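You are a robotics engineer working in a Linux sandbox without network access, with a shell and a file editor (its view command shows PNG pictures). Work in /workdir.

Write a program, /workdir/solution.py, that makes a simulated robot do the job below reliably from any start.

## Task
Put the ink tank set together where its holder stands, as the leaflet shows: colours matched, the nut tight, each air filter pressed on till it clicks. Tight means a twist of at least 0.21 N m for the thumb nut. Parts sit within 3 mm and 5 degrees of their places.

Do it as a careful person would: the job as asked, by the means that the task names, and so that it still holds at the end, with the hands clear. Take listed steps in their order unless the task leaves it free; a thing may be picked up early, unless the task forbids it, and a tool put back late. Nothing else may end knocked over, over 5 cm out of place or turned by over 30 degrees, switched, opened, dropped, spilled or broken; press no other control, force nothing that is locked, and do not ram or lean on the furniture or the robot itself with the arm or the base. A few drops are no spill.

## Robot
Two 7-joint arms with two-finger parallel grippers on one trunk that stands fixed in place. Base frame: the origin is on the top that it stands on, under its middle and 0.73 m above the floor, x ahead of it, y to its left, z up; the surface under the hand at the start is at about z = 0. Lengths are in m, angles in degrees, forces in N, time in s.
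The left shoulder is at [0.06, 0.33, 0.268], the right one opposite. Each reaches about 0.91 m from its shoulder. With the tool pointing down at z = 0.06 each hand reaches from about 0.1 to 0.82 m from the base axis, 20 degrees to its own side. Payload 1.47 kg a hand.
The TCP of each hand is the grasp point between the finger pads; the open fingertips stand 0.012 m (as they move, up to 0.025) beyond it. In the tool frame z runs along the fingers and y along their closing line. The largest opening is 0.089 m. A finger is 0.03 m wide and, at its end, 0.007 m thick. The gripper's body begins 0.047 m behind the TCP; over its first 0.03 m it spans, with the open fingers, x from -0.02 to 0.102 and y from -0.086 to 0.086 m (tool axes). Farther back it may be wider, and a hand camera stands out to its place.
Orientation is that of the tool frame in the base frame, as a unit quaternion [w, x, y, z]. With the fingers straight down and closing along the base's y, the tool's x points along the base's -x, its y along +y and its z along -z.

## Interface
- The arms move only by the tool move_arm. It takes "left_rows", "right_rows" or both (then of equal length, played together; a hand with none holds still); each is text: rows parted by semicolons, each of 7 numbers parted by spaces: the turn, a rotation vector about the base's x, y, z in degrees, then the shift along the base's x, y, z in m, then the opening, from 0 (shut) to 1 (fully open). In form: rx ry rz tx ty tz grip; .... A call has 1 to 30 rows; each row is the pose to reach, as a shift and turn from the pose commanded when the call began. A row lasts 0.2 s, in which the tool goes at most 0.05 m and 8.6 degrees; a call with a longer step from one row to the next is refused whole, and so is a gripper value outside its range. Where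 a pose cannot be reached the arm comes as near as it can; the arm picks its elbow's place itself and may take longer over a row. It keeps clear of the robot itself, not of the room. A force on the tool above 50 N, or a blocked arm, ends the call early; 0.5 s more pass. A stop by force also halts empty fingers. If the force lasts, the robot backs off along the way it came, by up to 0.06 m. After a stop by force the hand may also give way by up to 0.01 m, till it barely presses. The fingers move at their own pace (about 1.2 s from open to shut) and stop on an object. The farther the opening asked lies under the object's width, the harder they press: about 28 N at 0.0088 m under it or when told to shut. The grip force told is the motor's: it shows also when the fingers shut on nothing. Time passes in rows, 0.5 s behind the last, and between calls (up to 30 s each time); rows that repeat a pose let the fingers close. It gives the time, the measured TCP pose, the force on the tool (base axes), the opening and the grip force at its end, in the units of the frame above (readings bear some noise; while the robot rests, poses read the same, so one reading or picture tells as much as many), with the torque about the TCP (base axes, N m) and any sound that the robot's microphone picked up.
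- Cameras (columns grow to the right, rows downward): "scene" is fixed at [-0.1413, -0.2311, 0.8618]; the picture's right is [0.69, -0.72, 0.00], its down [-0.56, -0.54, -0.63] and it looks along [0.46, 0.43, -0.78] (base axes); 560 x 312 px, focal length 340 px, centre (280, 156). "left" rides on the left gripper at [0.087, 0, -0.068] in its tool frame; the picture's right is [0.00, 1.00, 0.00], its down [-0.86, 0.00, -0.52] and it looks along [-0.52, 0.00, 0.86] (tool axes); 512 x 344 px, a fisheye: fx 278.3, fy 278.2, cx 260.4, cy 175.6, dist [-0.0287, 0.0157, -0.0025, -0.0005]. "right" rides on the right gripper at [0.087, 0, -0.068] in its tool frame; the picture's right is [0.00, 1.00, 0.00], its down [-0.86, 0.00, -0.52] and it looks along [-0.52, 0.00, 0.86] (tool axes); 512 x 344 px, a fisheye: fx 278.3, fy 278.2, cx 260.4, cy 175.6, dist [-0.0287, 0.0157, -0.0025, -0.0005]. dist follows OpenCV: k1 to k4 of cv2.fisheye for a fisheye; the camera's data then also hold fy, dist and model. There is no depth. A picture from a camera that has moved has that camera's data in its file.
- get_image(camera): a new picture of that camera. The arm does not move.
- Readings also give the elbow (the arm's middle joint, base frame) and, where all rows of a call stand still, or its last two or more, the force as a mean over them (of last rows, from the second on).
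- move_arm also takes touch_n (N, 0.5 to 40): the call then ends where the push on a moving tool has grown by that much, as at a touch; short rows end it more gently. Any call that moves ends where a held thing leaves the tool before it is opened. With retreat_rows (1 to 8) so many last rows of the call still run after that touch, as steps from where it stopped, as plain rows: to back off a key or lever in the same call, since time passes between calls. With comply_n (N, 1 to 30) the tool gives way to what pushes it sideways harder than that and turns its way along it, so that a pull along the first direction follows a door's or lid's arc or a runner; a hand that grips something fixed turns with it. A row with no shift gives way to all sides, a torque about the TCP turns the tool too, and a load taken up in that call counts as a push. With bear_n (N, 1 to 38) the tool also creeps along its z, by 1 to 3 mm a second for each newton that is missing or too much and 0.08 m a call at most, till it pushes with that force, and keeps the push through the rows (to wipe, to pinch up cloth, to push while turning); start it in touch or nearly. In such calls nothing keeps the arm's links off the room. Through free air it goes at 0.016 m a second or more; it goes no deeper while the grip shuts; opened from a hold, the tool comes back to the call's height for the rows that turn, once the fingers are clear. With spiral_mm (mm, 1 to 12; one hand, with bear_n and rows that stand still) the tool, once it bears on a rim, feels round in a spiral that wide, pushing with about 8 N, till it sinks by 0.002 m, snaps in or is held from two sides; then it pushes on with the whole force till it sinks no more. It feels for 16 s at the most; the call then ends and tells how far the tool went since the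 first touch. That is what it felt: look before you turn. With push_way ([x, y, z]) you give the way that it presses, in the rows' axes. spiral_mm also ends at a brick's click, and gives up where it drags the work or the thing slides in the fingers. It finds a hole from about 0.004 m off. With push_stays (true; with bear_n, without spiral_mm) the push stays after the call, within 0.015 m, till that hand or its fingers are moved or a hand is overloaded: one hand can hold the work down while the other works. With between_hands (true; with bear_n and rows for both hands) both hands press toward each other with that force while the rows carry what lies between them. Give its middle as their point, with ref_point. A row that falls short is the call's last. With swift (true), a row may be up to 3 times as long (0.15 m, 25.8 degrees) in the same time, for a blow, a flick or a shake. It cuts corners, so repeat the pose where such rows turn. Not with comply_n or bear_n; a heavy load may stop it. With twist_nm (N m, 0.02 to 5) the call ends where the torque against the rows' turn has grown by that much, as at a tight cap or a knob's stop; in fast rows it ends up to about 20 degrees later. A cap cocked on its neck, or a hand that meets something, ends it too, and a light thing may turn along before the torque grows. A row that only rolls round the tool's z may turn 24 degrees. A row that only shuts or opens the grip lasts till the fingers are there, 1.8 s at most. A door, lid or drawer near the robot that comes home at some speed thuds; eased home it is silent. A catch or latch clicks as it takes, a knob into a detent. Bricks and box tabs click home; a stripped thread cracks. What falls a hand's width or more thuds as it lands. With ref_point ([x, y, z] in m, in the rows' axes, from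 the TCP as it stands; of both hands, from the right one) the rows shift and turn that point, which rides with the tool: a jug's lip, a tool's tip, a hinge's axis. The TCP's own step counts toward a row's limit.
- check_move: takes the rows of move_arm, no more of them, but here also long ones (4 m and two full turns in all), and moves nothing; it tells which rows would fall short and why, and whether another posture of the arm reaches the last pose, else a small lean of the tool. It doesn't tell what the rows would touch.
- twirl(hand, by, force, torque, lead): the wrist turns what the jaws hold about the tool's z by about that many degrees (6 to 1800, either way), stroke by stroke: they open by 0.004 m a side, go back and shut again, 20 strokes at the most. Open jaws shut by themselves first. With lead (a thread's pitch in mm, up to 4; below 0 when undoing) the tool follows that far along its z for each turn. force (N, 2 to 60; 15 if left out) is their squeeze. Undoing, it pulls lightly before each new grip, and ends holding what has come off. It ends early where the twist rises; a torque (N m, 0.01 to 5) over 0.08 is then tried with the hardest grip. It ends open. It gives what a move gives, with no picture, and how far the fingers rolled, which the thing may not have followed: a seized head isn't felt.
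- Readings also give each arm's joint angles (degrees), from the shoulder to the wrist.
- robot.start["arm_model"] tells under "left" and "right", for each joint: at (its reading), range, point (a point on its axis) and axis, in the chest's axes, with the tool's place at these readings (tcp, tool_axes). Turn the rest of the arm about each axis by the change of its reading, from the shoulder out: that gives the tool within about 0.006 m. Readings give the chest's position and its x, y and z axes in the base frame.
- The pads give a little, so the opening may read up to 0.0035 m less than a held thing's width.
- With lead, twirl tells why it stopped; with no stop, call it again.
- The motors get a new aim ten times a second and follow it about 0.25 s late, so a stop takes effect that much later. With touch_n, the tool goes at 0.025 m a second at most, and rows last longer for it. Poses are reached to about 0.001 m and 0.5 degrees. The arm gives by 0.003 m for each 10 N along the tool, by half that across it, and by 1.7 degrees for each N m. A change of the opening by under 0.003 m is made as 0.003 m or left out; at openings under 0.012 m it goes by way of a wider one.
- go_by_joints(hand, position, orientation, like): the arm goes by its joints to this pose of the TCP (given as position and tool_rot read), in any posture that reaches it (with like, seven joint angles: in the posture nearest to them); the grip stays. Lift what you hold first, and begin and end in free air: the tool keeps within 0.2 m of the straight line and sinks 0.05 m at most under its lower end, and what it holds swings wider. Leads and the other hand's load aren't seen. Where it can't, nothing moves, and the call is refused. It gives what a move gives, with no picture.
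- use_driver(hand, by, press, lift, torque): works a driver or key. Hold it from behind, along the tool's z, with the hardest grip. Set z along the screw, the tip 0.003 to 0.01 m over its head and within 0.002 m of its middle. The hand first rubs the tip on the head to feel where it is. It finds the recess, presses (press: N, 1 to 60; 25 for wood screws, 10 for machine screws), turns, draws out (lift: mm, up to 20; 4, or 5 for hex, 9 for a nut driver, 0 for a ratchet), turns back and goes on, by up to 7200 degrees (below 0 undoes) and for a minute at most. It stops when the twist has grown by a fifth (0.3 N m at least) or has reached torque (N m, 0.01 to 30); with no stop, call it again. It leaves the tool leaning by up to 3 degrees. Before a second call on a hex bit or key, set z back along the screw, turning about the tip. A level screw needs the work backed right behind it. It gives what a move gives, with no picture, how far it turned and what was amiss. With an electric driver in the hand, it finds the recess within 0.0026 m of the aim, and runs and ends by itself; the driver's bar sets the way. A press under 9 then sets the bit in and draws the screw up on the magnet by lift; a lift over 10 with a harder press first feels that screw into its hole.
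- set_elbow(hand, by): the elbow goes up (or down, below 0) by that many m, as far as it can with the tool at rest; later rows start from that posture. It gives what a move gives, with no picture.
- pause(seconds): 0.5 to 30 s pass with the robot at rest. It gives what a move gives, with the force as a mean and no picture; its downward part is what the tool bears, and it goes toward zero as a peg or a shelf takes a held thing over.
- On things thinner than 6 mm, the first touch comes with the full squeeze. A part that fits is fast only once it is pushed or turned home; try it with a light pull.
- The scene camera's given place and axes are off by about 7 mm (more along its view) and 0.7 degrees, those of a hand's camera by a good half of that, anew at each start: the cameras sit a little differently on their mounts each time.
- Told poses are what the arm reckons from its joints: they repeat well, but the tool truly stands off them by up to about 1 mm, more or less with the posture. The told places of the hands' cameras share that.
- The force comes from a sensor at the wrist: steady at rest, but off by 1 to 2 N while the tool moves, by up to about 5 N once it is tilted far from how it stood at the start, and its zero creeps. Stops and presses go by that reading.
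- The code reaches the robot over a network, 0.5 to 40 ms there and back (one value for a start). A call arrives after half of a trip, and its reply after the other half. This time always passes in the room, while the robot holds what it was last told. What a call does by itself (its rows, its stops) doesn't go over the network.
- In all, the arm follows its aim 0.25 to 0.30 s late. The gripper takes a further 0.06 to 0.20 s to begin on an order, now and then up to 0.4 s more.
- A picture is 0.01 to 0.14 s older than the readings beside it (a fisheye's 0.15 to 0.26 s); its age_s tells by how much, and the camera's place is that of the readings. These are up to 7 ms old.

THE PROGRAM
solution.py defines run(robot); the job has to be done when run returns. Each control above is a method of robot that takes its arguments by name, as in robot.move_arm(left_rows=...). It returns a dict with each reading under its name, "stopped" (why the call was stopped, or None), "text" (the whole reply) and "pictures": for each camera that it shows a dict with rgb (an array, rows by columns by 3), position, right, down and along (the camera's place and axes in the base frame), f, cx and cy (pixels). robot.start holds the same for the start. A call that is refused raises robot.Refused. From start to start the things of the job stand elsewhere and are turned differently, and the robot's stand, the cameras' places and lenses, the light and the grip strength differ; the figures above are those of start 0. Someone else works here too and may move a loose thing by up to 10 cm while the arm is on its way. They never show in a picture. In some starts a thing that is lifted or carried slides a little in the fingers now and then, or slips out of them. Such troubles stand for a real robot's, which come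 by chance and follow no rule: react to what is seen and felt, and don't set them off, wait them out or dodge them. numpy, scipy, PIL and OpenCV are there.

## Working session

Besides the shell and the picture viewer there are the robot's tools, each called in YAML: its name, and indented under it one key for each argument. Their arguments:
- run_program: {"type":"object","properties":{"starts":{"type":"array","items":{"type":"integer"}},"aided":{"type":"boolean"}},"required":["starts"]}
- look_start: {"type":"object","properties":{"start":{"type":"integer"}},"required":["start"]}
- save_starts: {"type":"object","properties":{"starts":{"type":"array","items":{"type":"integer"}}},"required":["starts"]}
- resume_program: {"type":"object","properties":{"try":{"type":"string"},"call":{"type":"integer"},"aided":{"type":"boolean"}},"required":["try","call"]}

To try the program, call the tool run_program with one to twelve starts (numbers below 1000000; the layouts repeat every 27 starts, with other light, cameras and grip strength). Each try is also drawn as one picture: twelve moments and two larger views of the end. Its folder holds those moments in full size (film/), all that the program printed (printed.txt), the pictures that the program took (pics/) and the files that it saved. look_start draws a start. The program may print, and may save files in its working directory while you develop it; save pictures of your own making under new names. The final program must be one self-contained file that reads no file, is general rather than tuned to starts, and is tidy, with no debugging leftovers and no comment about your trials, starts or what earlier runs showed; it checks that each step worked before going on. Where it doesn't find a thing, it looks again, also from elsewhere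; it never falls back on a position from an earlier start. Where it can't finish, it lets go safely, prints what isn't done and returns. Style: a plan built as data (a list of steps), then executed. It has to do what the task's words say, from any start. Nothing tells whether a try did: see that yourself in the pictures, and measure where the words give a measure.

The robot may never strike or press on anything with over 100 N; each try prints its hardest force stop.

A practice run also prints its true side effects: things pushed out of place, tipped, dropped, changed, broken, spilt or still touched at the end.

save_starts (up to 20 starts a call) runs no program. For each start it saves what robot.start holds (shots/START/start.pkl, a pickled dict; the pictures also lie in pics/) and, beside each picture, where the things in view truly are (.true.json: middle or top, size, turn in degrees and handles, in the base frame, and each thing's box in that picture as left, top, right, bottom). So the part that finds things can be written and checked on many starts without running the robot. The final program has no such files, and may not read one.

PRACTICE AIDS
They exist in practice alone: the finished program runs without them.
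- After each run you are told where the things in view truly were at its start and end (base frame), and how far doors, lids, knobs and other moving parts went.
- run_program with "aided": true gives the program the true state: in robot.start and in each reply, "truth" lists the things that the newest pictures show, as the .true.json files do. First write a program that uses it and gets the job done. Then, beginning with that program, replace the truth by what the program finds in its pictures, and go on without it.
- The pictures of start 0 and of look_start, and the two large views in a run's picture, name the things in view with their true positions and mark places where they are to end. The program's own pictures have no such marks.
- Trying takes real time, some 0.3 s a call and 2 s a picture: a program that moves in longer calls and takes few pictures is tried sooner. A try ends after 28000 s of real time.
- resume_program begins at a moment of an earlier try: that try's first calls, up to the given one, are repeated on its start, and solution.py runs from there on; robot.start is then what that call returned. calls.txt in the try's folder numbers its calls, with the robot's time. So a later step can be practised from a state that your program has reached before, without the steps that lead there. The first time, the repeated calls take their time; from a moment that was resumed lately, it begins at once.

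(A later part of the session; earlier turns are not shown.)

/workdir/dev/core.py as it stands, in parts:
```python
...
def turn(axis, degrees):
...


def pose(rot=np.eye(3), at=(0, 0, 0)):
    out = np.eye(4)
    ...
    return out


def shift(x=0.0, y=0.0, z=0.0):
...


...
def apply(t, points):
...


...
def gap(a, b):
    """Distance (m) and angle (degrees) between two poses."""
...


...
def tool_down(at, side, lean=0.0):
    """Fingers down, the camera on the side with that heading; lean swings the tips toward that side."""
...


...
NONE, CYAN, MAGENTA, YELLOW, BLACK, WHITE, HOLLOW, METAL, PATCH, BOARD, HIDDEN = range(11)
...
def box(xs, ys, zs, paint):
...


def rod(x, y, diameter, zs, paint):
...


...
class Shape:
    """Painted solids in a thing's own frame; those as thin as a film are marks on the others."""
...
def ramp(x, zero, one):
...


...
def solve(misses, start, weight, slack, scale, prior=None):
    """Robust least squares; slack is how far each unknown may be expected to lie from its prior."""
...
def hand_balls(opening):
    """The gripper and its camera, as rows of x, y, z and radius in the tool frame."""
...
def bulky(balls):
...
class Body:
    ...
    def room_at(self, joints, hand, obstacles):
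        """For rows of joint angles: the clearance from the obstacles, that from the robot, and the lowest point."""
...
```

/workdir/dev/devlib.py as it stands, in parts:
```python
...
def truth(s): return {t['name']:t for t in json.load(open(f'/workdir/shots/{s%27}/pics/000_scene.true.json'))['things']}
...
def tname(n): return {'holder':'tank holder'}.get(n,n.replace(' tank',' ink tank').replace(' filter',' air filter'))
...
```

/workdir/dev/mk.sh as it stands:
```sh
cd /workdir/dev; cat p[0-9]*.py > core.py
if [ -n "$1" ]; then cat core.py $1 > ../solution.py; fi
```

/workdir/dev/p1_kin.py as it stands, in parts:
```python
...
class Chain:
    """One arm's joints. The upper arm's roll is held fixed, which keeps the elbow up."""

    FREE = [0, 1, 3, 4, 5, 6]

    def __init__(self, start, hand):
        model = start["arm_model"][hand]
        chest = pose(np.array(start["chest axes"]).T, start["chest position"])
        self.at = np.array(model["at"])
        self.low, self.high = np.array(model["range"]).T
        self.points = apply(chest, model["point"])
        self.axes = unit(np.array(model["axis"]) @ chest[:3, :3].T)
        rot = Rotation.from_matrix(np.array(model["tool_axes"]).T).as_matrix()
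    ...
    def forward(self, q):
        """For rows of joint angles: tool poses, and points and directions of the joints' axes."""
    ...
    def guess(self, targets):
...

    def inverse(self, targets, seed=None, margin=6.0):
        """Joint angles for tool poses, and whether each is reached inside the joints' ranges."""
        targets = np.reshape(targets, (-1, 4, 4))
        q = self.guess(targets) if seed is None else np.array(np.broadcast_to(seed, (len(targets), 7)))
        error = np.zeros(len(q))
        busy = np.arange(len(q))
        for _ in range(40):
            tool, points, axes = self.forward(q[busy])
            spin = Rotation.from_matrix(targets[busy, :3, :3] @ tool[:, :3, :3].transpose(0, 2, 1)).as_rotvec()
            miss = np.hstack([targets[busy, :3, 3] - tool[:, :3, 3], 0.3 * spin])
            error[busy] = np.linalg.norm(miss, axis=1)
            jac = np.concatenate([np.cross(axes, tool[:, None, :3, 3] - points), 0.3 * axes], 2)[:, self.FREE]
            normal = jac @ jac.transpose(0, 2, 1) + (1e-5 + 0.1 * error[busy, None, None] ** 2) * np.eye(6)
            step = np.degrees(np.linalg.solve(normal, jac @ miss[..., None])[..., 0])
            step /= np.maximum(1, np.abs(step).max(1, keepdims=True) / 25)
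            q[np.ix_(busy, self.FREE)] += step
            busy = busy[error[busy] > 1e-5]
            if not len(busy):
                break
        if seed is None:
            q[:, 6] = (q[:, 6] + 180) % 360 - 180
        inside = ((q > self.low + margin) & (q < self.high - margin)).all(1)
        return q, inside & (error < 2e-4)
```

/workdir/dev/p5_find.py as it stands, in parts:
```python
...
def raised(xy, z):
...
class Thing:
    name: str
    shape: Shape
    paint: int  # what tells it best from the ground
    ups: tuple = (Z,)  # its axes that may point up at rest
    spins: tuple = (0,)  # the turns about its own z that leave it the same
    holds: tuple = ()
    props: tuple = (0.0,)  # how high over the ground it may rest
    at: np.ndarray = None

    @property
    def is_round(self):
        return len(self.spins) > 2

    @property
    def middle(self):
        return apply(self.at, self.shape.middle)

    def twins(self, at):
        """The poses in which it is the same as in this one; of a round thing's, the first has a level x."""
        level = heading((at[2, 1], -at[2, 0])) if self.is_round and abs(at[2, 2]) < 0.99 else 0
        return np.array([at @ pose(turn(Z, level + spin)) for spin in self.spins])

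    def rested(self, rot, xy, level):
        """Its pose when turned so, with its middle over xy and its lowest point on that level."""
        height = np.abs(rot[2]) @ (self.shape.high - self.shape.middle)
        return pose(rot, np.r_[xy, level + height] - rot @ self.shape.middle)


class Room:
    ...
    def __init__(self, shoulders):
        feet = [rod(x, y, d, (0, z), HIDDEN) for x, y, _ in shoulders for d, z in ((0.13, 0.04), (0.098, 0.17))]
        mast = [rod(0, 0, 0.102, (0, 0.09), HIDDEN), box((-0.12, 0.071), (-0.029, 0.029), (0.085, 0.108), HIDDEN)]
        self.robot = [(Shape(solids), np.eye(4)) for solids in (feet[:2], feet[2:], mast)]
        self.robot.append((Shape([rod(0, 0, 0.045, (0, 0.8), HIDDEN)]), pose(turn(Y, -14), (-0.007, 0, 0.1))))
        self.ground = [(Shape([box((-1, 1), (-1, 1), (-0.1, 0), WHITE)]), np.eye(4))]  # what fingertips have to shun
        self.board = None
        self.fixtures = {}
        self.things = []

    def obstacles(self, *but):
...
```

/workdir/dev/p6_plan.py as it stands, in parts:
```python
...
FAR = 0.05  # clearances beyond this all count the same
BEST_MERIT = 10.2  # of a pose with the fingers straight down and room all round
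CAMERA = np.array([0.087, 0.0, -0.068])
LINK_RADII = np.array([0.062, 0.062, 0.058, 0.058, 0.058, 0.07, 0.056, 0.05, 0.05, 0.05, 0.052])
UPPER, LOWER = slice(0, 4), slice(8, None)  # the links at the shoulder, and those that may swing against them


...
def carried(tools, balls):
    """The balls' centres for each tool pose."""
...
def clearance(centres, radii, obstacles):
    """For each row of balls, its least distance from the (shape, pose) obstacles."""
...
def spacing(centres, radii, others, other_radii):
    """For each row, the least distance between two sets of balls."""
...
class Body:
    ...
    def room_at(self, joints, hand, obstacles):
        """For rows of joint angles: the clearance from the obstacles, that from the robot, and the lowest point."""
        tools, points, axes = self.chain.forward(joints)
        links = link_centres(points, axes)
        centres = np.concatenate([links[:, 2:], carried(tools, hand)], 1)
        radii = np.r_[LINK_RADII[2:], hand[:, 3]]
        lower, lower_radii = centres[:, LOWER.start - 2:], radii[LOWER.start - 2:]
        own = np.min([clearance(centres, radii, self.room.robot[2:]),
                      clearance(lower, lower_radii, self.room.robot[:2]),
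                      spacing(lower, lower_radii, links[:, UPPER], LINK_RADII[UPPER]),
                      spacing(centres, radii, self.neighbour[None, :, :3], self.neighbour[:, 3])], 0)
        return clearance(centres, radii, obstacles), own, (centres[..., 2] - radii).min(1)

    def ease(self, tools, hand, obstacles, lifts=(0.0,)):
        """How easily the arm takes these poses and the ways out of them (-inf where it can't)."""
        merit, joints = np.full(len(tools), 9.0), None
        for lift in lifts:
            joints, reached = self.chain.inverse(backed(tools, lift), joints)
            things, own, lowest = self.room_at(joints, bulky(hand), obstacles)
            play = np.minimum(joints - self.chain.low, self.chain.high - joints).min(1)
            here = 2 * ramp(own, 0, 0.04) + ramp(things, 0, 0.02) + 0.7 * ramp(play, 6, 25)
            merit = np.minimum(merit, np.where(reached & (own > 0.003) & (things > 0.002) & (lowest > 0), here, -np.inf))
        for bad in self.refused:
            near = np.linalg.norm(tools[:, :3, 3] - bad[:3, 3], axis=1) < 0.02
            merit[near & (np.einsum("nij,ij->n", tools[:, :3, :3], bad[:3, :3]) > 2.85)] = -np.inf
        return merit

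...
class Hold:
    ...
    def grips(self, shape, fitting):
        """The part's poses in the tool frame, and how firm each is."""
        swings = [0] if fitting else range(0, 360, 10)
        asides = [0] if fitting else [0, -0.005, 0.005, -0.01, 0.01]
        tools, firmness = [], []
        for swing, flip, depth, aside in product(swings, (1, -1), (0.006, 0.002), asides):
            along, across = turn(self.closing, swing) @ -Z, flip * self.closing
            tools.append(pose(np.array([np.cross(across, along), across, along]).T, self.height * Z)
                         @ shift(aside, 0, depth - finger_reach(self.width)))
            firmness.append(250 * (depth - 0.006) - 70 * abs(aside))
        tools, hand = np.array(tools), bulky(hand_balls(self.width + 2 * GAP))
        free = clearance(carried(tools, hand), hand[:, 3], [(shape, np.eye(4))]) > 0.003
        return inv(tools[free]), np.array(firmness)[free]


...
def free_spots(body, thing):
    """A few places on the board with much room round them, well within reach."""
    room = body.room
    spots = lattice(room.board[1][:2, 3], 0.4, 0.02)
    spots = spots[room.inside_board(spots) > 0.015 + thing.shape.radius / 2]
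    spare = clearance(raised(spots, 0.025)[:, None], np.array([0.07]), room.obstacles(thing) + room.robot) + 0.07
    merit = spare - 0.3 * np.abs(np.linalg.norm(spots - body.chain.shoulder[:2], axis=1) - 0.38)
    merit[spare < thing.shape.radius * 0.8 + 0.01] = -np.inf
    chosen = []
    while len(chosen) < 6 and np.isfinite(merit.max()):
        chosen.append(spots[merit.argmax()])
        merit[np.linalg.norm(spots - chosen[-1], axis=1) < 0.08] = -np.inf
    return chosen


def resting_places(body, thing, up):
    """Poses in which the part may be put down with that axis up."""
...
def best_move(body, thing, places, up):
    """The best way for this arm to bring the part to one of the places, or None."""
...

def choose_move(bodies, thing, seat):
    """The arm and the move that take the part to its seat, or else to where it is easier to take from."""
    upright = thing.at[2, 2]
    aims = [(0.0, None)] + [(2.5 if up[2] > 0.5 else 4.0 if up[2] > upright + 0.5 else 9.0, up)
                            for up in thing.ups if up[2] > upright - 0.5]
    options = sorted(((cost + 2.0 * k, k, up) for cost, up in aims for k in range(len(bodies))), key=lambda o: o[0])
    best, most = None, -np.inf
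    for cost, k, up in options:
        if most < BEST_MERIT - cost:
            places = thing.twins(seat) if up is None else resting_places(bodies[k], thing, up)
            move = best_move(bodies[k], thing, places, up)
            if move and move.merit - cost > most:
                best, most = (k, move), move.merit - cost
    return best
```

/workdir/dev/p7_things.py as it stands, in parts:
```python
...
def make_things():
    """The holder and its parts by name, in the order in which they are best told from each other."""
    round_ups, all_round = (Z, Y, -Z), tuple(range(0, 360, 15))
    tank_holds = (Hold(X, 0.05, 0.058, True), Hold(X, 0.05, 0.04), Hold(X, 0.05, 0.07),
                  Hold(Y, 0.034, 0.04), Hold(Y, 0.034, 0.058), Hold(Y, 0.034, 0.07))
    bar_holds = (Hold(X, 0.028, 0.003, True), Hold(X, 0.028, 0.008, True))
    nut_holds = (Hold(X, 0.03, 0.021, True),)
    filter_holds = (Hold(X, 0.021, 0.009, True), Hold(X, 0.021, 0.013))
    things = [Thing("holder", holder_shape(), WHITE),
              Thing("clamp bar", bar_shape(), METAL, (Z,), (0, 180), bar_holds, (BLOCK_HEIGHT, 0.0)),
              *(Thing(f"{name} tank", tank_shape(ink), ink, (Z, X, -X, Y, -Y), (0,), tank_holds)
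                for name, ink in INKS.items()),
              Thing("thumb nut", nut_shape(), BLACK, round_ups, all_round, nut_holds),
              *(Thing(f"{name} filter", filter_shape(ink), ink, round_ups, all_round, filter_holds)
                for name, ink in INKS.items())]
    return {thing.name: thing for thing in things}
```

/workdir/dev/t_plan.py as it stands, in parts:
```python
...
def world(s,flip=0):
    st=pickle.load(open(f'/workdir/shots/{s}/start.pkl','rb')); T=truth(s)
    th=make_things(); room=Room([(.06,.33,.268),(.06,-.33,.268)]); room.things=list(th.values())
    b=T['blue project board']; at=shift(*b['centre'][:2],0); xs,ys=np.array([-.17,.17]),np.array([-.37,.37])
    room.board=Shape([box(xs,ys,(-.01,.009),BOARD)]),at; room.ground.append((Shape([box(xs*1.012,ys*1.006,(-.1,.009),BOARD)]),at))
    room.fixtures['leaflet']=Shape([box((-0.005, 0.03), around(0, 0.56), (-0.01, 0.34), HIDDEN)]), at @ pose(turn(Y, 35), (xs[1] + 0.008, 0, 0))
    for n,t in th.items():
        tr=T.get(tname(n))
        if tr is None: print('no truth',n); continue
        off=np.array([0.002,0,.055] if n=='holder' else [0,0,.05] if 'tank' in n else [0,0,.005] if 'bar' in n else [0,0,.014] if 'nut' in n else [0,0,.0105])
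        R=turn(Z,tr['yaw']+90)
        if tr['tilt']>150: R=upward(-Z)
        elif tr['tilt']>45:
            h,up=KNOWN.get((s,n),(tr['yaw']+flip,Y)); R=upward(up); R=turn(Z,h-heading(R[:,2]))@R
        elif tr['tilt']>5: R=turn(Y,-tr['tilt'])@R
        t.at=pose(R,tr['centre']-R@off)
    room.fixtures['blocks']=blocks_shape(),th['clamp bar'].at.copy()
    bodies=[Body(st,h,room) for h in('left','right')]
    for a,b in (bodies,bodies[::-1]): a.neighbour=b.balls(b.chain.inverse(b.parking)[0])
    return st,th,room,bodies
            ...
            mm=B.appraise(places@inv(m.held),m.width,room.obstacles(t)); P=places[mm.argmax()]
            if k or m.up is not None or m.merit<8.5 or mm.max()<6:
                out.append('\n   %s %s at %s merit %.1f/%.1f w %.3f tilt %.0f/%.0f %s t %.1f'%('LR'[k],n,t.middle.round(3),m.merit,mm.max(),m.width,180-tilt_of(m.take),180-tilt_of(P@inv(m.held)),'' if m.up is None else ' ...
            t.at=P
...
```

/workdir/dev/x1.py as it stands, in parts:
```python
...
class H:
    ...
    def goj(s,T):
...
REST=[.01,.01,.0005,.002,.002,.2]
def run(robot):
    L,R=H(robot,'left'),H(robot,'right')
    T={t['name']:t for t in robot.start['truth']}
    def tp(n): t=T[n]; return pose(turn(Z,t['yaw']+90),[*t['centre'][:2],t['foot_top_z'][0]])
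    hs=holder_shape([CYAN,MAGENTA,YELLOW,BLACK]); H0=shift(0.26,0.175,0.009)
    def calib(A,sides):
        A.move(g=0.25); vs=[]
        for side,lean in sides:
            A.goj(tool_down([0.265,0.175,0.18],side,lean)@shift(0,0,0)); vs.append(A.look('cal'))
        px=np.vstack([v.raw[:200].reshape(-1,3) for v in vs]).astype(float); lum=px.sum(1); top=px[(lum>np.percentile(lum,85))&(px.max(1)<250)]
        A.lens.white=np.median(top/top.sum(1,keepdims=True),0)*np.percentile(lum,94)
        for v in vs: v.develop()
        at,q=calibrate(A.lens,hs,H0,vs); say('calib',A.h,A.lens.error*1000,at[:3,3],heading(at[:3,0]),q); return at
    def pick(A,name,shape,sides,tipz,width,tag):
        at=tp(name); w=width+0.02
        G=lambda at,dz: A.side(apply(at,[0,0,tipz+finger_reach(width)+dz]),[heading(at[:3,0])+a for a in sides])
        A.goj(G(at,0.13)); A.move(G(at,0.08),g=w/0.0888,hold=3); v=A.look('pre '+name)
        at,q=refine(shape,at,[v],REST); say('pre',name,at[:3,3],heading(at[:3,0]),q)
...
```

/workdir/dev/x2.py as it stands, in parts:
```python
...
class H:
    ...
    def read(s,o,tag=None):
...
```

```bash
cd /workdir/dev; python3 - <<'E'
s=open('p1_kin.py').read()
a=s.index('    def inverse(')
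s=s[:a]+'''    def converge(self, targets, q):
        """Move rows of joint angles to tool poses; tell which got there."""
        error = np.zeros(len(q))
        busy = np.arange(len(q))
        for _ in range(40):
            tool, points, axes = self.forward(q[busy])
            spin = Rotation.from_matrix(targets[busy, :3, :3] @ tool[:, :3, :3].transpose(0, 2, 1)).as_rotvec()
            miss = np.hstack([targets[busy, :3, 3] - tool[:, :3, 3], 0.3 * spin])
            error[busy] = np.linalg.norm(miss, axis=1)
            jac = np.concatenate([np.cross(axes, tool[:, None, :3, 3] - points), 0.3 * axes], 2)[:, self.FREE]
            normal = jac @ jac.transpose(0, 2, 1) + (1e-5 + 0.1 * error[busy, None, None] ** 2) * np.eye(6)
            step = np.degrees(np.linalg.solve(normal, jac @ miss[..., None])[..., 0])
            step /= np.maximum(1, np.abs(step).max(1, keepdims=True) / 25)
            q[np.ix_(busy, self.FREE)] += step
            busy = busy[error[busy] > 1e-5]
            if not len(busy):
                break
        return q, error < 2e-4

    def play(self, q):
        """How far the joints are from the ends of their ranges."""
        return np.minimum(q - self.low, self.high - q).min(-1)

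    def inverse(self, targets, seed=None):
        """Joint angles for tool poses, and whether each is reached inside the joints' ranges."""
        targets = np.reshape(targets, (-1, 4, 4))
        if seed is not None:
            q, there = self.converge(targets, np.array(np.broadcast_to(seed, (len(targets), 7))))
            return q, there & (self.play(q) > self.MARGIN)
        q, there = self.converge(targets, self.guess(targets))
        for roll in 20, -20, 40, -40:
            folded = np.flatnonzero(there & (np.abs(q[:, 3] - self.high[3]) < 14) & (q[:, 3] > self.high[3] - self.MARGIN))
            if len(folded):
                rolled, fine = self.converge(targets[folded], q[folded] + roll * np.array([-0.6, 0, 1, 0, 0, 0, 0]))
                fine &= self.play(rolled * [1, 1, 1, 1, 1, 1, 0]) > self.MARGIN
                q[folded[fine]] = rolled[fine]
        q[:, 6] = (q[:, 6] + 180) % 360 - 180
        return q, there & (self.play(q) > self.MARGIN)
'''
s=s.replace('''    """One arm's joints. The upper arm's roll is held fixed, which keeps the elbow up."""

    FREE = [0, 1, 3, 4, 5, 6]
''','''    """One arm's joints. The elbow is kept up, and rolled aside only where it would fold too far."""

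    FREE = [0, 1, 3, 4, 5, 6]
    MARGIN = 4.0
''')
open('p1_kin.py','w').write(s)

s=open('p6_plan.py').read()
s=s.replace("UPPER, LOWER = slice(0, 4), slice(8, None)  # the links at the shoulder, and those that may swing against them\n","")
a=s.index("        centres = np.concatenate([links[:, 2:]"); b=s.index("    def ease(")
s=s[:a]+'''        balls = carried(tools, hand)
        centres, radii = np.concatenate([links[:, 2:], balls], 1), np.r_[LINK_RADII[2:], hand[:, 3]]
        own = np.min([clearance(centres, radii, self.room.mast), clearance(balls, hand[:, 3], self.room.feet),
                      spacing(balls, hand[:, 3], links[:, :4], LINK_RADII[:4]),
                      spacing(centres, radii, self.neighbour[None, :, :3], self.neighbour[:, 3])], 0)
        return clearance(centres, radii, obstacles), own, (centres[..., 2] - radii).min(1)

'''+s[b:]
s=s.replace('''            play = np.minimum(joints - self.chain.low, self.chain.high - joints).min(1)
            here = 2 * ramp(own, 0, 0.04) + ramp(things, 0, 0.02) + 0.7 * ramp(play, 6, 25)
''','''            here = 1.5 * ramp(own, 0, 0.04) + ramp(things, 0, 0.02) + ramp(self.chain.play(joints), 0, 20)
''')
s=s.replace("BEST_MERIT = 10.2","BEST_MERIT = 10.0")
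s=s.replace("asides = [0] if fitting else [0, -0.005, 0.005, -0.01, 0.01]\n        ","")
s=s.replace("(0.006, 0.002), asides):","(0.006, 0.002), (0, -0.004, 0.004, -0.008, 0.008)):")
s=s.replace('''    spare = clearance(raised(spots, 0.025)[:, None], np.array([0.07]), room.obstacles(thing) + room.robot) + 0.07
    merit = spare - 0.3 * np.abs(np.linalg.norm(spots - body.chain.shoulder[:2], axis=1) - 0.38)
''','''    spare = clearance(raised(spots, 0.025)[:, None], np.array([FAR]), room.obstacles(thing) + room.robot) + FAR
    stretch = np.abs(np.linalg.norm(spots - body.chain.shoulder[:2], axis=1) - 0.38)
    merit = spare - 0.3 * np.maximum(stretch, 0.04) - 0.05 * np.linalg.norm(spots - thing.middle[:2], axis=1)
''')
a=s.index("def choose_move(")
s=s[:a]+'''def choose_move(bodies, thing, seat):
    """The arm and the move that take the part to its seat, or else to where it is easier to take from."""
    upright = thing.at[2, 2]
    aims = [(0.0, None), (3.5, Z)]
    if upright < 0.5:
        aims += [(3.5, turn(X, thing.rights) @ Z)] * bool(thing.rights)
        aims += [(4.0 if up[2] > upright + 0.5 else 11.0, up) for up in thing.ups[1:] if up[2] > upright - 0.5]
    options = sorted(((cost + 4.0 * k, k, up) for cost, up in aims for k in range(len(bodies))), key=lambda o: o[0])
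    best, most = None, -np.inf
    for cost, k, up in options:
        if most < BEST_MERIT - cost:
            places = thing.twins(seat) if up is None else resting_places(bodies[k], thing, up)
            move = best_move(bodies[k], thing, places, up)
            if move and move.merit - cost > most:
                best, most = (k, move), move.merit - cost
    return best
'''
open('p6_plan.py','w').write(s)

s=open('p5_find.py').read()
a=s.index("        feet = [rod("); b=s.index("        self.ground = [")
s=s[:a]+'''        foot = Shape([rod(0, 0, 0.13, (0, 0.04), HIDDEN), rod(0, 0, 0.098, (0, 0.17), HIDDEN)])
        clamp = Shape([rod(0, 0, 0.102, (0, 0.09), HIDDEN), box((-0.12, 0.071), (-0.029, 0.029), (0.085, 0.108), HIDDEN)])
        pole = Shape([rod(0, 0, 0.045, (0, 0.8), HIDDEN)])
        self.feet = [(foot, shift(*shoulder[:2])) for shoulder in shoulders]
        self.mast = [(clamp, np.eye(4)), (pole, pose(turn(Y, -14), (-0.007, 0, 0.1)))]
        self.robot = self.feet + self.mast
'''+s[b:]
s=s.replace('''    at: np.ndarray = None

    @property
    def is_round''','''    rights: float = 0.0  # the lean from which it safely settles upright
    at: np.ndarray = None

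    @property
    def is_round''')
open('p5_find.py','w').write(s)
s=open('p7_things.py').read()
s=s.replace("all_round, filter_holds)","all_round, filter_holds, rights=20)")
open('p7_things.py','w').write(s)
s=open('t_plan.py').read()
s=s.replace("        if tr is None: print('no truth',n); continue\n","        if tr is None and n=='holder': tr=truth(0)[tname(n)]\n        if tr is None: print('no truth',n); continue\n")
s=s.replace("            t.at=P\n","            t.at=P if m.up is None or abs(m.up[2])<.5 else t.rested(np.eye(3) if t.is_round else P[:3,:3],apply(P,t.shape.middle)[:2],.009)\n")
s=s.replace("m.merit<8.5 or mm.max()<6","m.merit<7.5 or mm.max()<7").replace("(m.up,P[","(m.up.round(1),P[")
open('t_plan.py','w').write(s)
E
cat > tp.sh <<'E'
cd /workdir/dev; sh mk.sh; export OMP_NUM_THREADS=1 OPENBLAS_NUM_THREADS=1; (python3 t_plan.py 0 1 2 3 4 5 5f 6 6f 7 8 9 10 11 12 13 > /tmp/o1 2>&1 & python3 t_plan.py 14 15 16 17 18 18f 19 19f 20 21 22 23 23f 24 25 26 > /tmp/o2 2>&1; wait); cat /tmp/o1 /tmp/o2
E
sh tp.sh
```

```text
0 t 6 
   L black tank at [0.305 0.611 0.017] merit 9.8/9.2 w 0.050 tilt 30/60 stage [0. 0. 1.] [0.42 0.09] t 3.3
1 t 17 
   L magenta tank at [0.154 0.391 0.05 ] merit 9.3/9.6 w 0.034 tilt 40/40 stage [0. 0. 1.] [0.4 0.4] t 6.6
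   L yellow filter at [0.113 0.151 0.009] merit 9.3/9.9 w 0.021 tilt 20/20 stage [0. 0. 1.] [0.42 0.16] t 6.8
2 t 16 
   L magenta tank at [0.225 0.404 0.059] merit 9.8/9.8 w 0.034 tilt 30/30 stage [0. 0. 1.] [0.4 0.4] t 6.6
   L black tank at [0.137 0.408 0.05 ] merit 9.6/9.6 w 0.034 tilt 40/40 stage [0. 0. 1.] [0.38 0.48] t 6.9
3 t 10 
   L black tank at [0.222 0.378 0.059] merit 9.8/9.8 w 0.034 tilt 30/30 stage [0. 0. 1.] [0.4 0.4] t 6.8
   L clamp bar at [ 0.232 -0.065  0.026] merit 6.5/8.7 w 0.028 tilt 0/0  t 0.2
4 t 6 
   L cyan filter at [ 0.291 -0.209  0.01 ] merit 6.9/10.0 w 0.021 tilt 18/10 stage [0. 1. 0.] [0.42 0.18] t 1.3
   L cyan filter at [0.415 0.175 0.019] merit 8.9/9.4 w 0.021 tilt 20/50 stage [ 0.  -0.3  0.9] [0.41 0.18] t 2.2
5 t 17 
   L black tank at [0.154 0.461 0.05 ] merit 9.8/9.8 w 0.050 tilt 30/30 stage [0. 0. 1.] [0.36 0.5 ] t 5.9
   L thumb nut at [0.127 0.171 0.014] merit 9.8/9.8 w 0.030 tilt 30/30 stage [0. 0. 1.] [0.42 0.18] t 4.1
   L black filter at [ 0.343 -0.217  0.01 ] merit 7.2/10.0 w 0.021 tilt 18/10 stage [0. 1. 0.] [0.42 0.12] t 1.6
   L black filter at [0.415 0.115 0.019] merit 8.9/9.4 w 0.021 tilt 20/50 stage [ 0.  -0.3  0.9] [0.42 0.12] t 2.3
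5f t 14 
   L black tank at [0.154 0.461 0.05 ] merit 9.8/9.8 w 0.050 tilt 30/30 stage [0. 0. 1.] [0.36 0.5 ] t 6.1
   L thumb nut at [0.127 0.171 0.014] merit 9.8/9.8 w 0.030 tilt 30/30 stage [0. 0. 1.] [0.42 0.18] t 4.2
   R black filter at [ 0.339 -0.217  0.01 ] merit 7.9/9.0 w 0.021 tilt 15/70 stage [ 0.  -0.3  0.9] [ 0.5  -0.17] t 0.9
6 t 24 
   L magenta tank at [0.137 0.474 0.05 ] merit 9.7/9.8 w 0.034 tilt 30/30 stage [0. 0. 1.] [0.42 0.32] t 6.9
   L black tank at [0.189 0.366 0.059] merit 9.6/9.8 w 0.050 tilt 30/30 stage [0. 0. 1.] [0.4 0.4] t 7.0
   L thumb nut at [0.119 0.154 0.014] merit 9.8/9.8 w 0.030 tilt 30/30 stage [0. 0. 1.] [0.42 0.22] t 4.8
   L cyan filter at [ 0.278 -0.254  0.01 ] merit 8.7/9.3 w 0.021 tilt 10/60 stage [ 0.  -0.3  0.9] [ 0.36 -0.02] t 1.6
6f t 24 
   L magenta tank at [0.137 0.474 0.05 ] merit 9.7/9.8 w 0.034 tilt 30/30 stage [0. 0. 1.] [0.42 0.32] t 7.2
   L black tank at [0.189 0.366 0.059] merit 9.6/9.8 w 0.050 tilt 30/30 stage [0. 0. 1.] [0.4 0.4] t 7.2
   L thumb nut at [0.119 0.154 0.014] merit 9.8/9.8 w 0.030 tilt 30/30 stage [0. 0. 1.] [0.42 0.22] t 4.6
   L cyan filter at [ 0.28  -0.256  0.01 ] merit 8.4/9.3 w 0.021 tilt 10/60 stage [ 0.  -0.3  0.9] [ 0.36 -0.02] t 2.3
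7 t 11 
   L black tank at [0.186 0.492 0.059] merit 9.8/9.9 w 0.034 tilt 20/20 stage [0. 0. 1.] [0.36 0.5 ] t 5.7
   L yellow filter at [ 0.131 -0.062  0.01 ] merit 8.9/9.4 w 0.021 tilt 20/50 stage [ 0.  -0.3  0.9] [0.42 0.12] t 2.2
8 t 5 
   L thumb nut at [ 0.166 -0.054  0.015] merit 10.0/10.0 w 0.030 tilt 10/10 stage [0. 1. 0.] [0.42 0.13] t 1.3
   L thumb nut at [0.415 0.115 0.024] merit 9.4/9.2 w 0.030 tilt 40/50 stage [0. 0. 1.] [0.42 0.12] t 1.2
9 t 6 
   L yellow filter at [ 0.175 -0.005  0.009] merit 9.1/9.6 w 0.021 tilt 40/40 stage [0. 0. 1.] [0.42 0.12] t 2.6
10 t 13 
   L black tank at [0.229 0.41  0.059] merit 9.8/9.8 w 0.034 tilt 30/30 stage [0. 0. 1.] [0.38 0.48] t 6.4
   L thumb nut at [0.102 0.123 0.014] merit 9.6/9.8 w 0.030 tilt 30/30 stage [0. 0. 1.] [0.42 0.18] t 4.1
11 t 13 
   L magenta tank at [0.201 0.438 0.059] merit 9.8/9.8 w 0.034 tilt 30/30 stage [0. 0. 1.] [0.42 0.36] t 6.8
   L black tank at [0.114 0.563 0.025] merit 9.6/9.5 w 0.034 tilt 40/50 stage [0. 0. 1.] [0.36 0.5 ] t 3.2
12 t 10 
   L black tank at [0.214 0.376 0.059] merit 9.8/9.8 w 0.034 tilt 30/30 stage [0. 0. 1.] [0.4 0.4] t 6.8
13 t 14 
   L magenta tank at [0.219 0.358 0.059] merit 9.8/9.8 w 0.050 tilt 30/30 stage [0. 0. 1.] [0.42 0.36] t 7.1
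   L thumb nut at [0.11  0.235 0.014] merit 6.7/8.4 w 0.030 tilt 30/30 stage [-0. -0. -1.] [0.42 0.24] t 1.4
   L yellow filter at [ 0.143 -0.038  0.01 ] merit 7.3/9.4 w 0.021 tilt 20/50 stage [ 0.  -0.3  0.9] [0.42 0.12] t 2.0
14 t 23 
   L magenta tank at [0.12  0.462 0.017] merit 9.6/9.8 w 0.050 tilt 30/30 stage [-0. -1. -0.] [0.45 0.27] t 4.4
   L magenta tank at [0.415 0.235 0.026] merit 9.8/9.3 w 0.050 tilt 30/60 stage [0. 0. 1.] [0.45 0.5 ] t 3.0
   L black tank at [0.161 0.369 0.05 ] merit 9.5/9.6 w 0.050 tilt 40/40 stage [0. 0. 1.] [0.4 0.4] t 7.3
   L yellow filter at [0.19  0.188 0.018] merit 8.3/9.6 w 0.021 tilt 40/40 stage [0. 0. 1.] [0.42 0.19] t 5.5
15 t 9 
   L black tank at [0.168 0.428 0.056] merit 9.6/9.6 w 0.034 tilt 27/40 stage [0. 0. 1.] [0.36 0.5 ] t 6.1
   L thumb nut at [0.104 0.026 0.014] merit 6.7/9.8 w 0.030 tilt 0/0  t 0.4
16 t 10 
   L black tank at [0.274 0.605 0.017] merit 9.8/9.3 w 0.050 tilt 30/60 stage [0. 0. 1.] [0.41 0.24] t 3.3
   L thumb nut at [0.062 0.172 0.014] merit 9.6/9.8 w 0.030 tilt 30/30 stage [0. 0. 1.] [0.42 0.22] t 4.2
17 t 53 
   L cyan tank at [0.351 0.264 0.059] merit 10.0/10.0 w 0.034 tilt 0/0 stage [0. 0. 1.] [0.37 0.09] t 6.6
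   L cyan tank at [0.365 0.095 0.059] merit 10.0/10.0 w 0.050 tilt 0/0 stage [0. 0. 1.] [0.37 0.09] t 5.7
   L cyan tank at [0.365 0.095 0.059] merit 10.0/10.0 w 0.050 tilt 0/0 stage [0. 0. 1.] [0.37 0.09] t 5.7
   L cyan tank at [0.365 0.095 0.059] merit 10.0/10.0 w 0.050 tilt 0/0 stage [0. 0. 1.] [0.37 0.09] t 5.7
   L magenta tank at [0.065 0.439 0.025] merit 5.7/9.6 w 0.034 tilt 50/40 stage [0. 0. 1.] [0.37 0.42] t 1.3
   L magenta tank at [0.365 0.415 0.059] merit 10.0/10.0 w 0.050 tilt 0/0 stage [0. 0. 1.] [0.37 0.42] t 6.2
   L magenta tank at [0.365 0.415 0.059] merit 10.0/10.0 w 0.050 tilt 0/0 stage [0. 0. 1.] [0.37 0.42] t 6.3
   L magenta tank at [0.365 0.415 0.059] merit 10.0/10.0 w 0.050 tilt 0/0 stage [0. 0. 1.] [0.37 0.42] t 6.3
   L yellow filter at [0.096 0.194 0.009] merit 8.9/9.9 w 0.021 tilt 20/20 stage [0. 0. 1.] [0.36 0.18] t 6.3
18 t 14 
   L magenta tank at [0.124 0.47  0.017] merit 7.4/9.8 w 0.050 tilt 30/30 stage [0. 1. 0.] [0.42 0.4 ] t 3.1
   L magenta tank at [0.415 0.355 0.026] merit 9.8/9.2 w 0.050 tilt 30/60 stage [0. 0. 1.] [0.41 0.36] t 3.4
   R cyan filter at [ 0.285 -0.208  0.01 ] merit 7.0/9.0 w 0.021 tilt 15/70 stage [ 0.  -0.3  0.9] [ 0.48 -0.17] t 1.0
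   L yellow filter at [0.077 0.027 0.009] merit 7.9/9.8 w 0.021 tilt 30/30 stage [0. 0. 1.] [0.42 0.12] t 3.4
18f t 12 
   L magenta tank at [0.124 0.47  0.017] merit 3.3/9.6 w 0.050 tilt 50/40 stage [0. 0. 1.] [0.41 0.35] t 1.1
   L cyan filter at [ 0.289 -0.208  0.01 ] merit 8.1/10.0 w 0.021 tilt 15/0 stage [0. 1. 0.] [0.42 0.12] t 2.0
   L cyan filter at [0.415 0.115 0.019] merit 8.9/9.4 w 0.021 tilt 20/50 stage [ 0.  -0.3  0.9] [0.42 0.12] t 2.4
   L yellow filter at [0.077 0.027 0.009] merit 7.9/9.8 w 0.021 tilt 30/30 stage [0. 0. 1.] [0.42 0.12] t 3.3
19 t 15 
   L magenta tank at [0.217 0.363 0.059] merit 9.8/9.8 w 0.050 tilt 30/30 stage [0. 0. 1.] [0.42 0.32] t 7.3
   L thumb nut at [0.172 0.278 0.014] merit 7.7/9.6 w 0.030 tilt 40/40 stage [0. 0. 1.] [0.42 0.28] t 3.4
   R cyan filter at [ 0.283 -0.217  0.01 ] merit 7.1/9.0 w 0.021 tilt 15/70 stage [ 0.  -0.3  0.9] [ 0.48 -0.17] t 0.9
19f t 14 
   L magenta tank at [0.217 0.363 0.059] merit 9.8/9.8 w 0.050 tilt 30/30 stage [0. 0. 1.] [0.42 0.32] t 6.9
   L thumb nut at [0.172 0.278 0.014] merit 7.7/9.6 w 0.030 tilt 40/40 stage [0. 0. 1.] [0.42 0.28] t 3.3
   R cyan filter at [ 0.279 -0.217  0.01 ] merit 7.4/9.0 w 0.021 tilt 15/70 stage [ 0.  -0.3  0.9] [ 0.48 -0.17] t 0.9
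20 t 7 
   L thumb nut at [0.088 0.168 0.014] merit 9.7/9.8 w 0.030 tilt 30/30 stage [0. 0. 1.] [0.42 0.19] t 4.4
21 t 8 
   L magenta tank at [0.19  0.417 0.059] merit 9.1/10.0 w 0.034 tilt 10/10 stage [0. 0. 1.] [0.4  0.38] t 5.4
22 t 13 
   L black tank at [0.151 0.389 0.05 ] merit 9.5/9.6 w 0.050 tilt 40/40 stage [0. 0. 1.] [0.37 0.47] t 6.8
   L thumb nut at [0.187 0.232 0.022] merit 8.9/9.6 w 0.030 tilt 40/40 stage [0. 0. 1.] [0.42 0.24] t 3.4
23 t 22 
   L magenta tank at [0.204 0.471 0.059] merit 9.8/9.9 w 0.034 tilt 20/20 stage [0. 0. 1.] [0.38 0.46] t 6.4
   L yellow tank at [0.398 0.609 0.017] merit 9.8/9.2 w 0.050 tilt 30/60 stage [0. 0. 1.] [0.4 0.5] t 3.2
   L black tank at [0.109 0.432 0.05 ] merit 9.5/9.6 w 0.034 tilt 40/40 stage [0. 0. 1.] [0.36 0.5 ] t 6.4
   L cyan filter at [ 0.174 -0.128  0.009] merit 9.2/9.8 w 0.021 tilt 30/30 stage [0. 0. 1.] [0.42 0.24] t 2.7
23f t 21 
   L magenta tank at [0.204 0.471 0.059] merit 9.8/9.9 w 0.034 tilt 20/20 stage [0. 0. 1.] [0.38 0.46] t 6.4
   L yellow tank at [0.398 0.609 0.017] merit 9.8/9.2 w 0.050 tilt 30/60 stage [0. 0. 1.] [0.4 0.5] t 2.9
   L black tank at [0.109 0.432 0.05 ] merit 9.5/9.6 w 0.034 tilt 40/40 stage [0. 0. 1.] [0.36 0.5 ] t 6.2
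   L cyan filter at [ 0.174 -0.128  0.009] merit 9.2/9.8 w 0.021 tilt 30/30 stage [0. 0. 1.] [0.42 0.24] t 2.6
24 t 17 
   L magenta tank at [0.239 0.412 0.059] merit 9.8/9.9 w 0.050 tilt 20/20 stage [0. 0. 1.] [0.41 0.33] t 6.9
   L black tank at [0.118 0.481 0.017] merit 9.3/9.5 w 0.050 tilt 40/50 stage [0. 0. 1.] [0.36 0.5 ] t 3.3
   L thumb nut at [0.127 0.181 0.014] merit 9.7/9.8 w 0.030 tilt 30/30 stage [0. 0. 1.] [0.42 0.18] t 4.4
   L yellow filter at [ 0.174 -0.027  0.009] merit 7.5/9.6 w 0.021 tilt 0/0  t 0.1
25 t 14 
   L black tank at [0.204 0.374 0.059] merit 9.7/9.8 w 0.034 tilt 30/30 stage [0. 0. 1.] [0.4 0.4] t 7.0
   L thumb nut at [0.133 0.188 0.014] merit 9.7/9.8 w 0.030 tilt 30/30 stage [0. 0. 1.] [0.42 0.19] t 4.3
26 t 17 
   L magenta tank at [0.229 0.388 0.059] merit 9.8/9.8 w 0.034 tilt 30/30 stage [0. 0. 1.] [0.42 0.3 ] t 7.1
   L yellow filter at [0.149 0.19  0.009] merit 9.1/9.9 w 0.021 tilt 20/20 stage [0. 0. 1.] [0.42 0.19] t 6.8
```

```bash
cd /workdir/dev; cat > t_dbg.py <<'E'
from t_plan import *
st,th,room,bodies=world(17); B=bodies[0]; ch=B.chain
for xyz in ((.222,.378,.083),(.22,.253,.091),(.27,.253,.091),(.239,.412,.085)):
    T=tool_down(xyz,90)[None]; q,ok=ch.converge(T,ch.guess(T)); print(xyz,ch.inverse(T))
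    for j3 in (0,10,20,30,40,50,60):
        q[0,2]=j3; q,ok=ch.converge(T,q); print('  ',ok,q[0].round(0),np.round(B.room_at(q,bulky(hand_balls(.062)),[])[1],3))
E
python3 t_dbg.py
```

```text
(0.222, 0.378, 0.083) (array([[-16.6094, -63.488 ,   0.    , 185.484 ,  -0.0009,  57.9996,  73.4221]]), array([False]))
   [ True] [-17. -63.   0. 185.  -0.  58.  73.] [0.048]
   [ True] [-22. -64.  10. 185.  11.  59.  67.] [0.048]
   [ True] [-27. -65.  20. 185.  21.  60.  61.] [0.048]
   [ True] [-34. -67.  30. 184.  31.  63.  54.] [0.048]
   [ True] [-40. -71.  40. 183.  41.  68.  47.] [0.046]
   [ True] [-48. -77.  50. 182.  50.  76.  40.] [0.006]
   [ True] [-57. -88.  60. 180.  60.  88.  32.] [-0.033]
(0.22, 0.253, 0.091) (array([[ 25.6444, -60.2761,   0.    , 183.1555,  -0.0009,  57.1163, 115.6757]]), array([False]))
   [ True] [ 26. -60.   0. 183.  -0.  57. 116.] [0.05]
   [ True] [ 20. -61.  10. 183.  10.  58. 109.] [0.05]
   [ True] [ 13. -62.  20. 183.  21.  59. 102.] [0.05]
   [ True] [  7. -64.  30. 182.  30.  63.  96.] [0.05]
   [ True] [ -1. -68.  40. 181.  40.  68.  88.] [0.05]
   [ True] [-10. -75.  50. 180.  50.  76.  81.] [0.05]
   [ True] [-20. -88.  60. 178.  60.  89.  72.] [0.045]
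(0.27, 0.253, 0.091) (array([[ 20.0823, -40.3386,   0.    , 175.3217,  -0.0018,  45.0126, 110.114 ]]), array([ True]))
   [ True] [ 20. -40.   0. 175.  -0.  45. 110.] [0.05]
   [ True] [ 13. -41.  10. 175.   9.  45. 104.] [0.05]
   [ True] [  5. -42.  20. 175.  18.  47.  97.] [0.05]
   [ True] [ -3. -44.  30. 174.  27.  49.  91.] [0.05]
   [ True] [-11. -48.  40. 173.  37.  53.  84.] [0.05]
   [ True] [-20. -54.  50. 172.  46.  59.  77.] [0.05]
   [ True] [-30. -65.  60. 171.  57.  70.  69.] [0.05]
(0.239, 0.412, 0.085) (array([[-24.7111, -49.461 ,   0.    , 180.4806,  -0.0017,  48.9759,  65.3207]]), array([False]))
   [ True] [-25. -49.   0. 180.  -0.  49.  65.] [0.05]
   [ True] [-31. -50.  10. 180.  10.  49.  59.] [0.05]
   [ True] [-38. -51.  20. 180.  20.  51.  52.] [0.05]
   [ True] [-45. -53.  30. 179.  30.  54.  46.] [0.05]
   [ True] [-52. -57.  40. 178.  39.  58.  39.] [0.048]
   [ True] [-61. -63.  50. 177.  49.  65.  32.] [0.021]
   [ True] [-70. -75.  60. 176.  59.  77.  24.] [0.007]
```

```bash
cd /workdir/dev; python3 - <<'E'
s=open('x1.py').read()
s=s[:s.index('REST=')]+'''
def run(robot):
    L=H(robot,'left')
    def rep(tag,T): print(tag,'miss',np.round(gap(L.T,T),4),L.o['left_joint angles'],L.ch.inverse(T)[0][0].round(0),(L.o['stopped'] or '')[:60],[l[:150] for l in L.o['text'].split('\\n') if 'reach' in l or 'short' in l])
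    for az,side in ((80,170),(80,-10)):
        for r in (0.19,0.175,0.16):
            at=lambda z: tool_down([.06+r*math.cos(math.radians(az)),.33+r*math.sin(math.radians(az)),z],side)
            L.goj(at(.25)); L.move(at(.13)); rep('r %.3f z .13'%r,at(.13)); L.move(at(.085),step=.005,touch_n=6); rep('r %.3f z .085'%r,at(.085))
            if r>.18: L.move(at(.04),step=.005,touch_n=6); rep('r %.3f z .04'%r,at(.04))
            L.move(at(.25))
'''
open('x3.py','w').write(s)
E
sh mk.sh x3.py
```

```text
(no output)
```

run_program:
  starts: [4]

```text
start 4: the program ran to its end; ended at 59 s after 26 calls; force stops 0; side effects: none; picture: runs/011_start4/film.png
truly, at the start (base frame, m): cyan ink tank middle [0.352, 0.307, 0.059], turned -110.0 degrees; magenta ink tank middle [0.254, 0.487, 0.059], turned -93.0 degrees; yellow ink tank middle [0.429, 0.415, 0.059], turned -137.0 degrees; black ink tank middle [0.324, 0.449, 0.059], turned -69.0 degrees; clamp bar middle [0.232, -0.065, 0.026], turned -90.0 degrees; cyan air filter middle [0.289, -0.209, 0.01], turned 3.0 degrees; magenta air filter middle [0.412, 0.051, 0.02], turned 125.0 degrees; yellow air filter middle [0.31, -0.09, 0.02], turned -33.0 degrees; black air filter middle [0.454, -0.079, 0.02], turned 146.0 degrees; thumb nut middle [0.147, 0.023, 0.014], turned 137.0 degrees; blue project board middle [0.355, 0.175, 0.011], turned -90.0 degrees; tank holder middle [0.262, 0.175, 0.064], turned -90.0 degrees; leaflet middle [0.642, 0.175, 0.133], turned -89.0 degrees
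truly, at the end (base frame, m): cyan ink tank middle [0.352, 0.307, 0.059], turned -110.0 degrees; magenta ink tank middle [0.254, 0.487, 0.059], turned -93.0 degrees; yellow ink tank middle [0.429, 0.415, 0.059], turned -137.0 degrees; black ink tank middle [0.324, 0.449, 0.059], turned -69.0 degrees; clamp bar middle [0.232, -0.065, 0.026], turned -90.0 degrees; cyan air filter middle [0.289, -0.209, 0.01], turned 3.0 degrees; magenta air filter middle [0.412, 0.051, 0.02], turned 125.0 degrees; yellow air filter middle [0.31, -0.09, 0.02], turned -33.0 degrees; black air filter middle [0.454, -0.079, 0.02], turned 146.0 degrees; thumb nut middle [0.147, 0.023, 0.014], turned 137.0 degrees; blue project board middle [0.355, 0.175, 0.011], turned -90.0 degrees; tank holder middle [0.262, 0.175, 0.064], turned -90.0 degrees; leaflet middle [0.642, 0.175, 0.133], turned -89.0 degrees
r 0.190 z .13 miss [0.0007 0.399 ] [-79.5, -59.4, -0.5, 176.1, -0.5, 63.5, 90.0] [-80. -60.   0. 176.  -0.  63.  90.]  []
r 0.190 z .085 miss [0.0007 0.2874] [-67.7, -53.3, -19.4, 181.0, -19.4, 52.5, 102.6] [-80. -52.   0. 182.  -0.  51.  90.]  []
r 0.190 z .04 miss [0.0009 0.2078] [-37.7, -62.4, -69.4, 179.3, -69.2, 62.7, 131.6] [-80. -37.   0. 185.  -0.  33.  90.]  []
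r 0.175 z .13 miss [0.001  0.2698] [-79.8, -66.2, -0.2, 178.5, -0.2, 67.8, 90.4] [-116.  -79.   40.  176.   40.   82.   56.]  []
r 0.175 z .085 miss [0.001  0.4967] [-48.0, -73.9, -49.0, 181.0, -49.0, 73.1, 122.4] [-80. -60.   0. 184.  -0.  56.  90.]  []
r 0.160 z .13 miss [0.0004 0.13  ] [-79.7, -73.5, -0.3, 180.2, -0.3, 73.3, 90.4] [-80. -73.   0. 180.  -0.  73.  90.]  []
r 0.160 z .085 miss [0.0002 0.5705] [-37.3, -99.9, -63.4, 181.0, -63.0, 99.2, 133.3] [-80. -69.   0. 187.  -0.  63.  90.]  []
r 0.190 z .13 miss [0.0004 0.3676] [-80.8, -59.9, 0.6, 176.4, 0.9, 63.5, -90.8] [-80. -60.   0. 176.  -0.  63. -90.]  []
r 0.190 z .085 miss [0.0005 0.3646] [-93.2, -54.0, 20.5, 181.0, 20.8, 53.2, -104.1] [-80. -52.   0. 182.  -0.  51. -90.]  []
r 0.190 z .04 miss [0.0424 0.4151] [-95.1, -53.9, 23.6, 181.1, 24.1, 53.0, -106.1] [-80. -37.   0. 185.  -0.  33. -90.]  ["left hand out of reach, approached as far as the arm can: row 2 (row 2: the arm would meet the robot's body; short by 0.007 m and 0.0 degrees)"]
r 0.175 z .13 miss [0.0003 0.3851] [-82.1, -66.0, 2.4, 178.2, 2.5, 68.1, -91.9] [-116.  -79.   40.  176.   40.   82. -124.]  []
r 0.175 z .085 miss [0.0006 0.3646] [-48.7, -72.4, -48.1, 181.0, -48.4, 71.6, -58.3] [-80. -60.   0. 184.  -0.  56. -90.]  []
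r 0.160 z .13 miss [0.0003 0.13  ] [-82.1, -73.7, 2.4, 180.3, 2.4, 73.4, -92.0] [-80. -74.   0. 180.  -0.  73. -90.]  []
r 0.160 z .085 miss [0.0006 0.1157] [-38.0, -97.8, -62.1, 181.1, -61.8, 97.2, -46.9] [-80. -69.   0. 187.  -0.  63. -90.]  []
```

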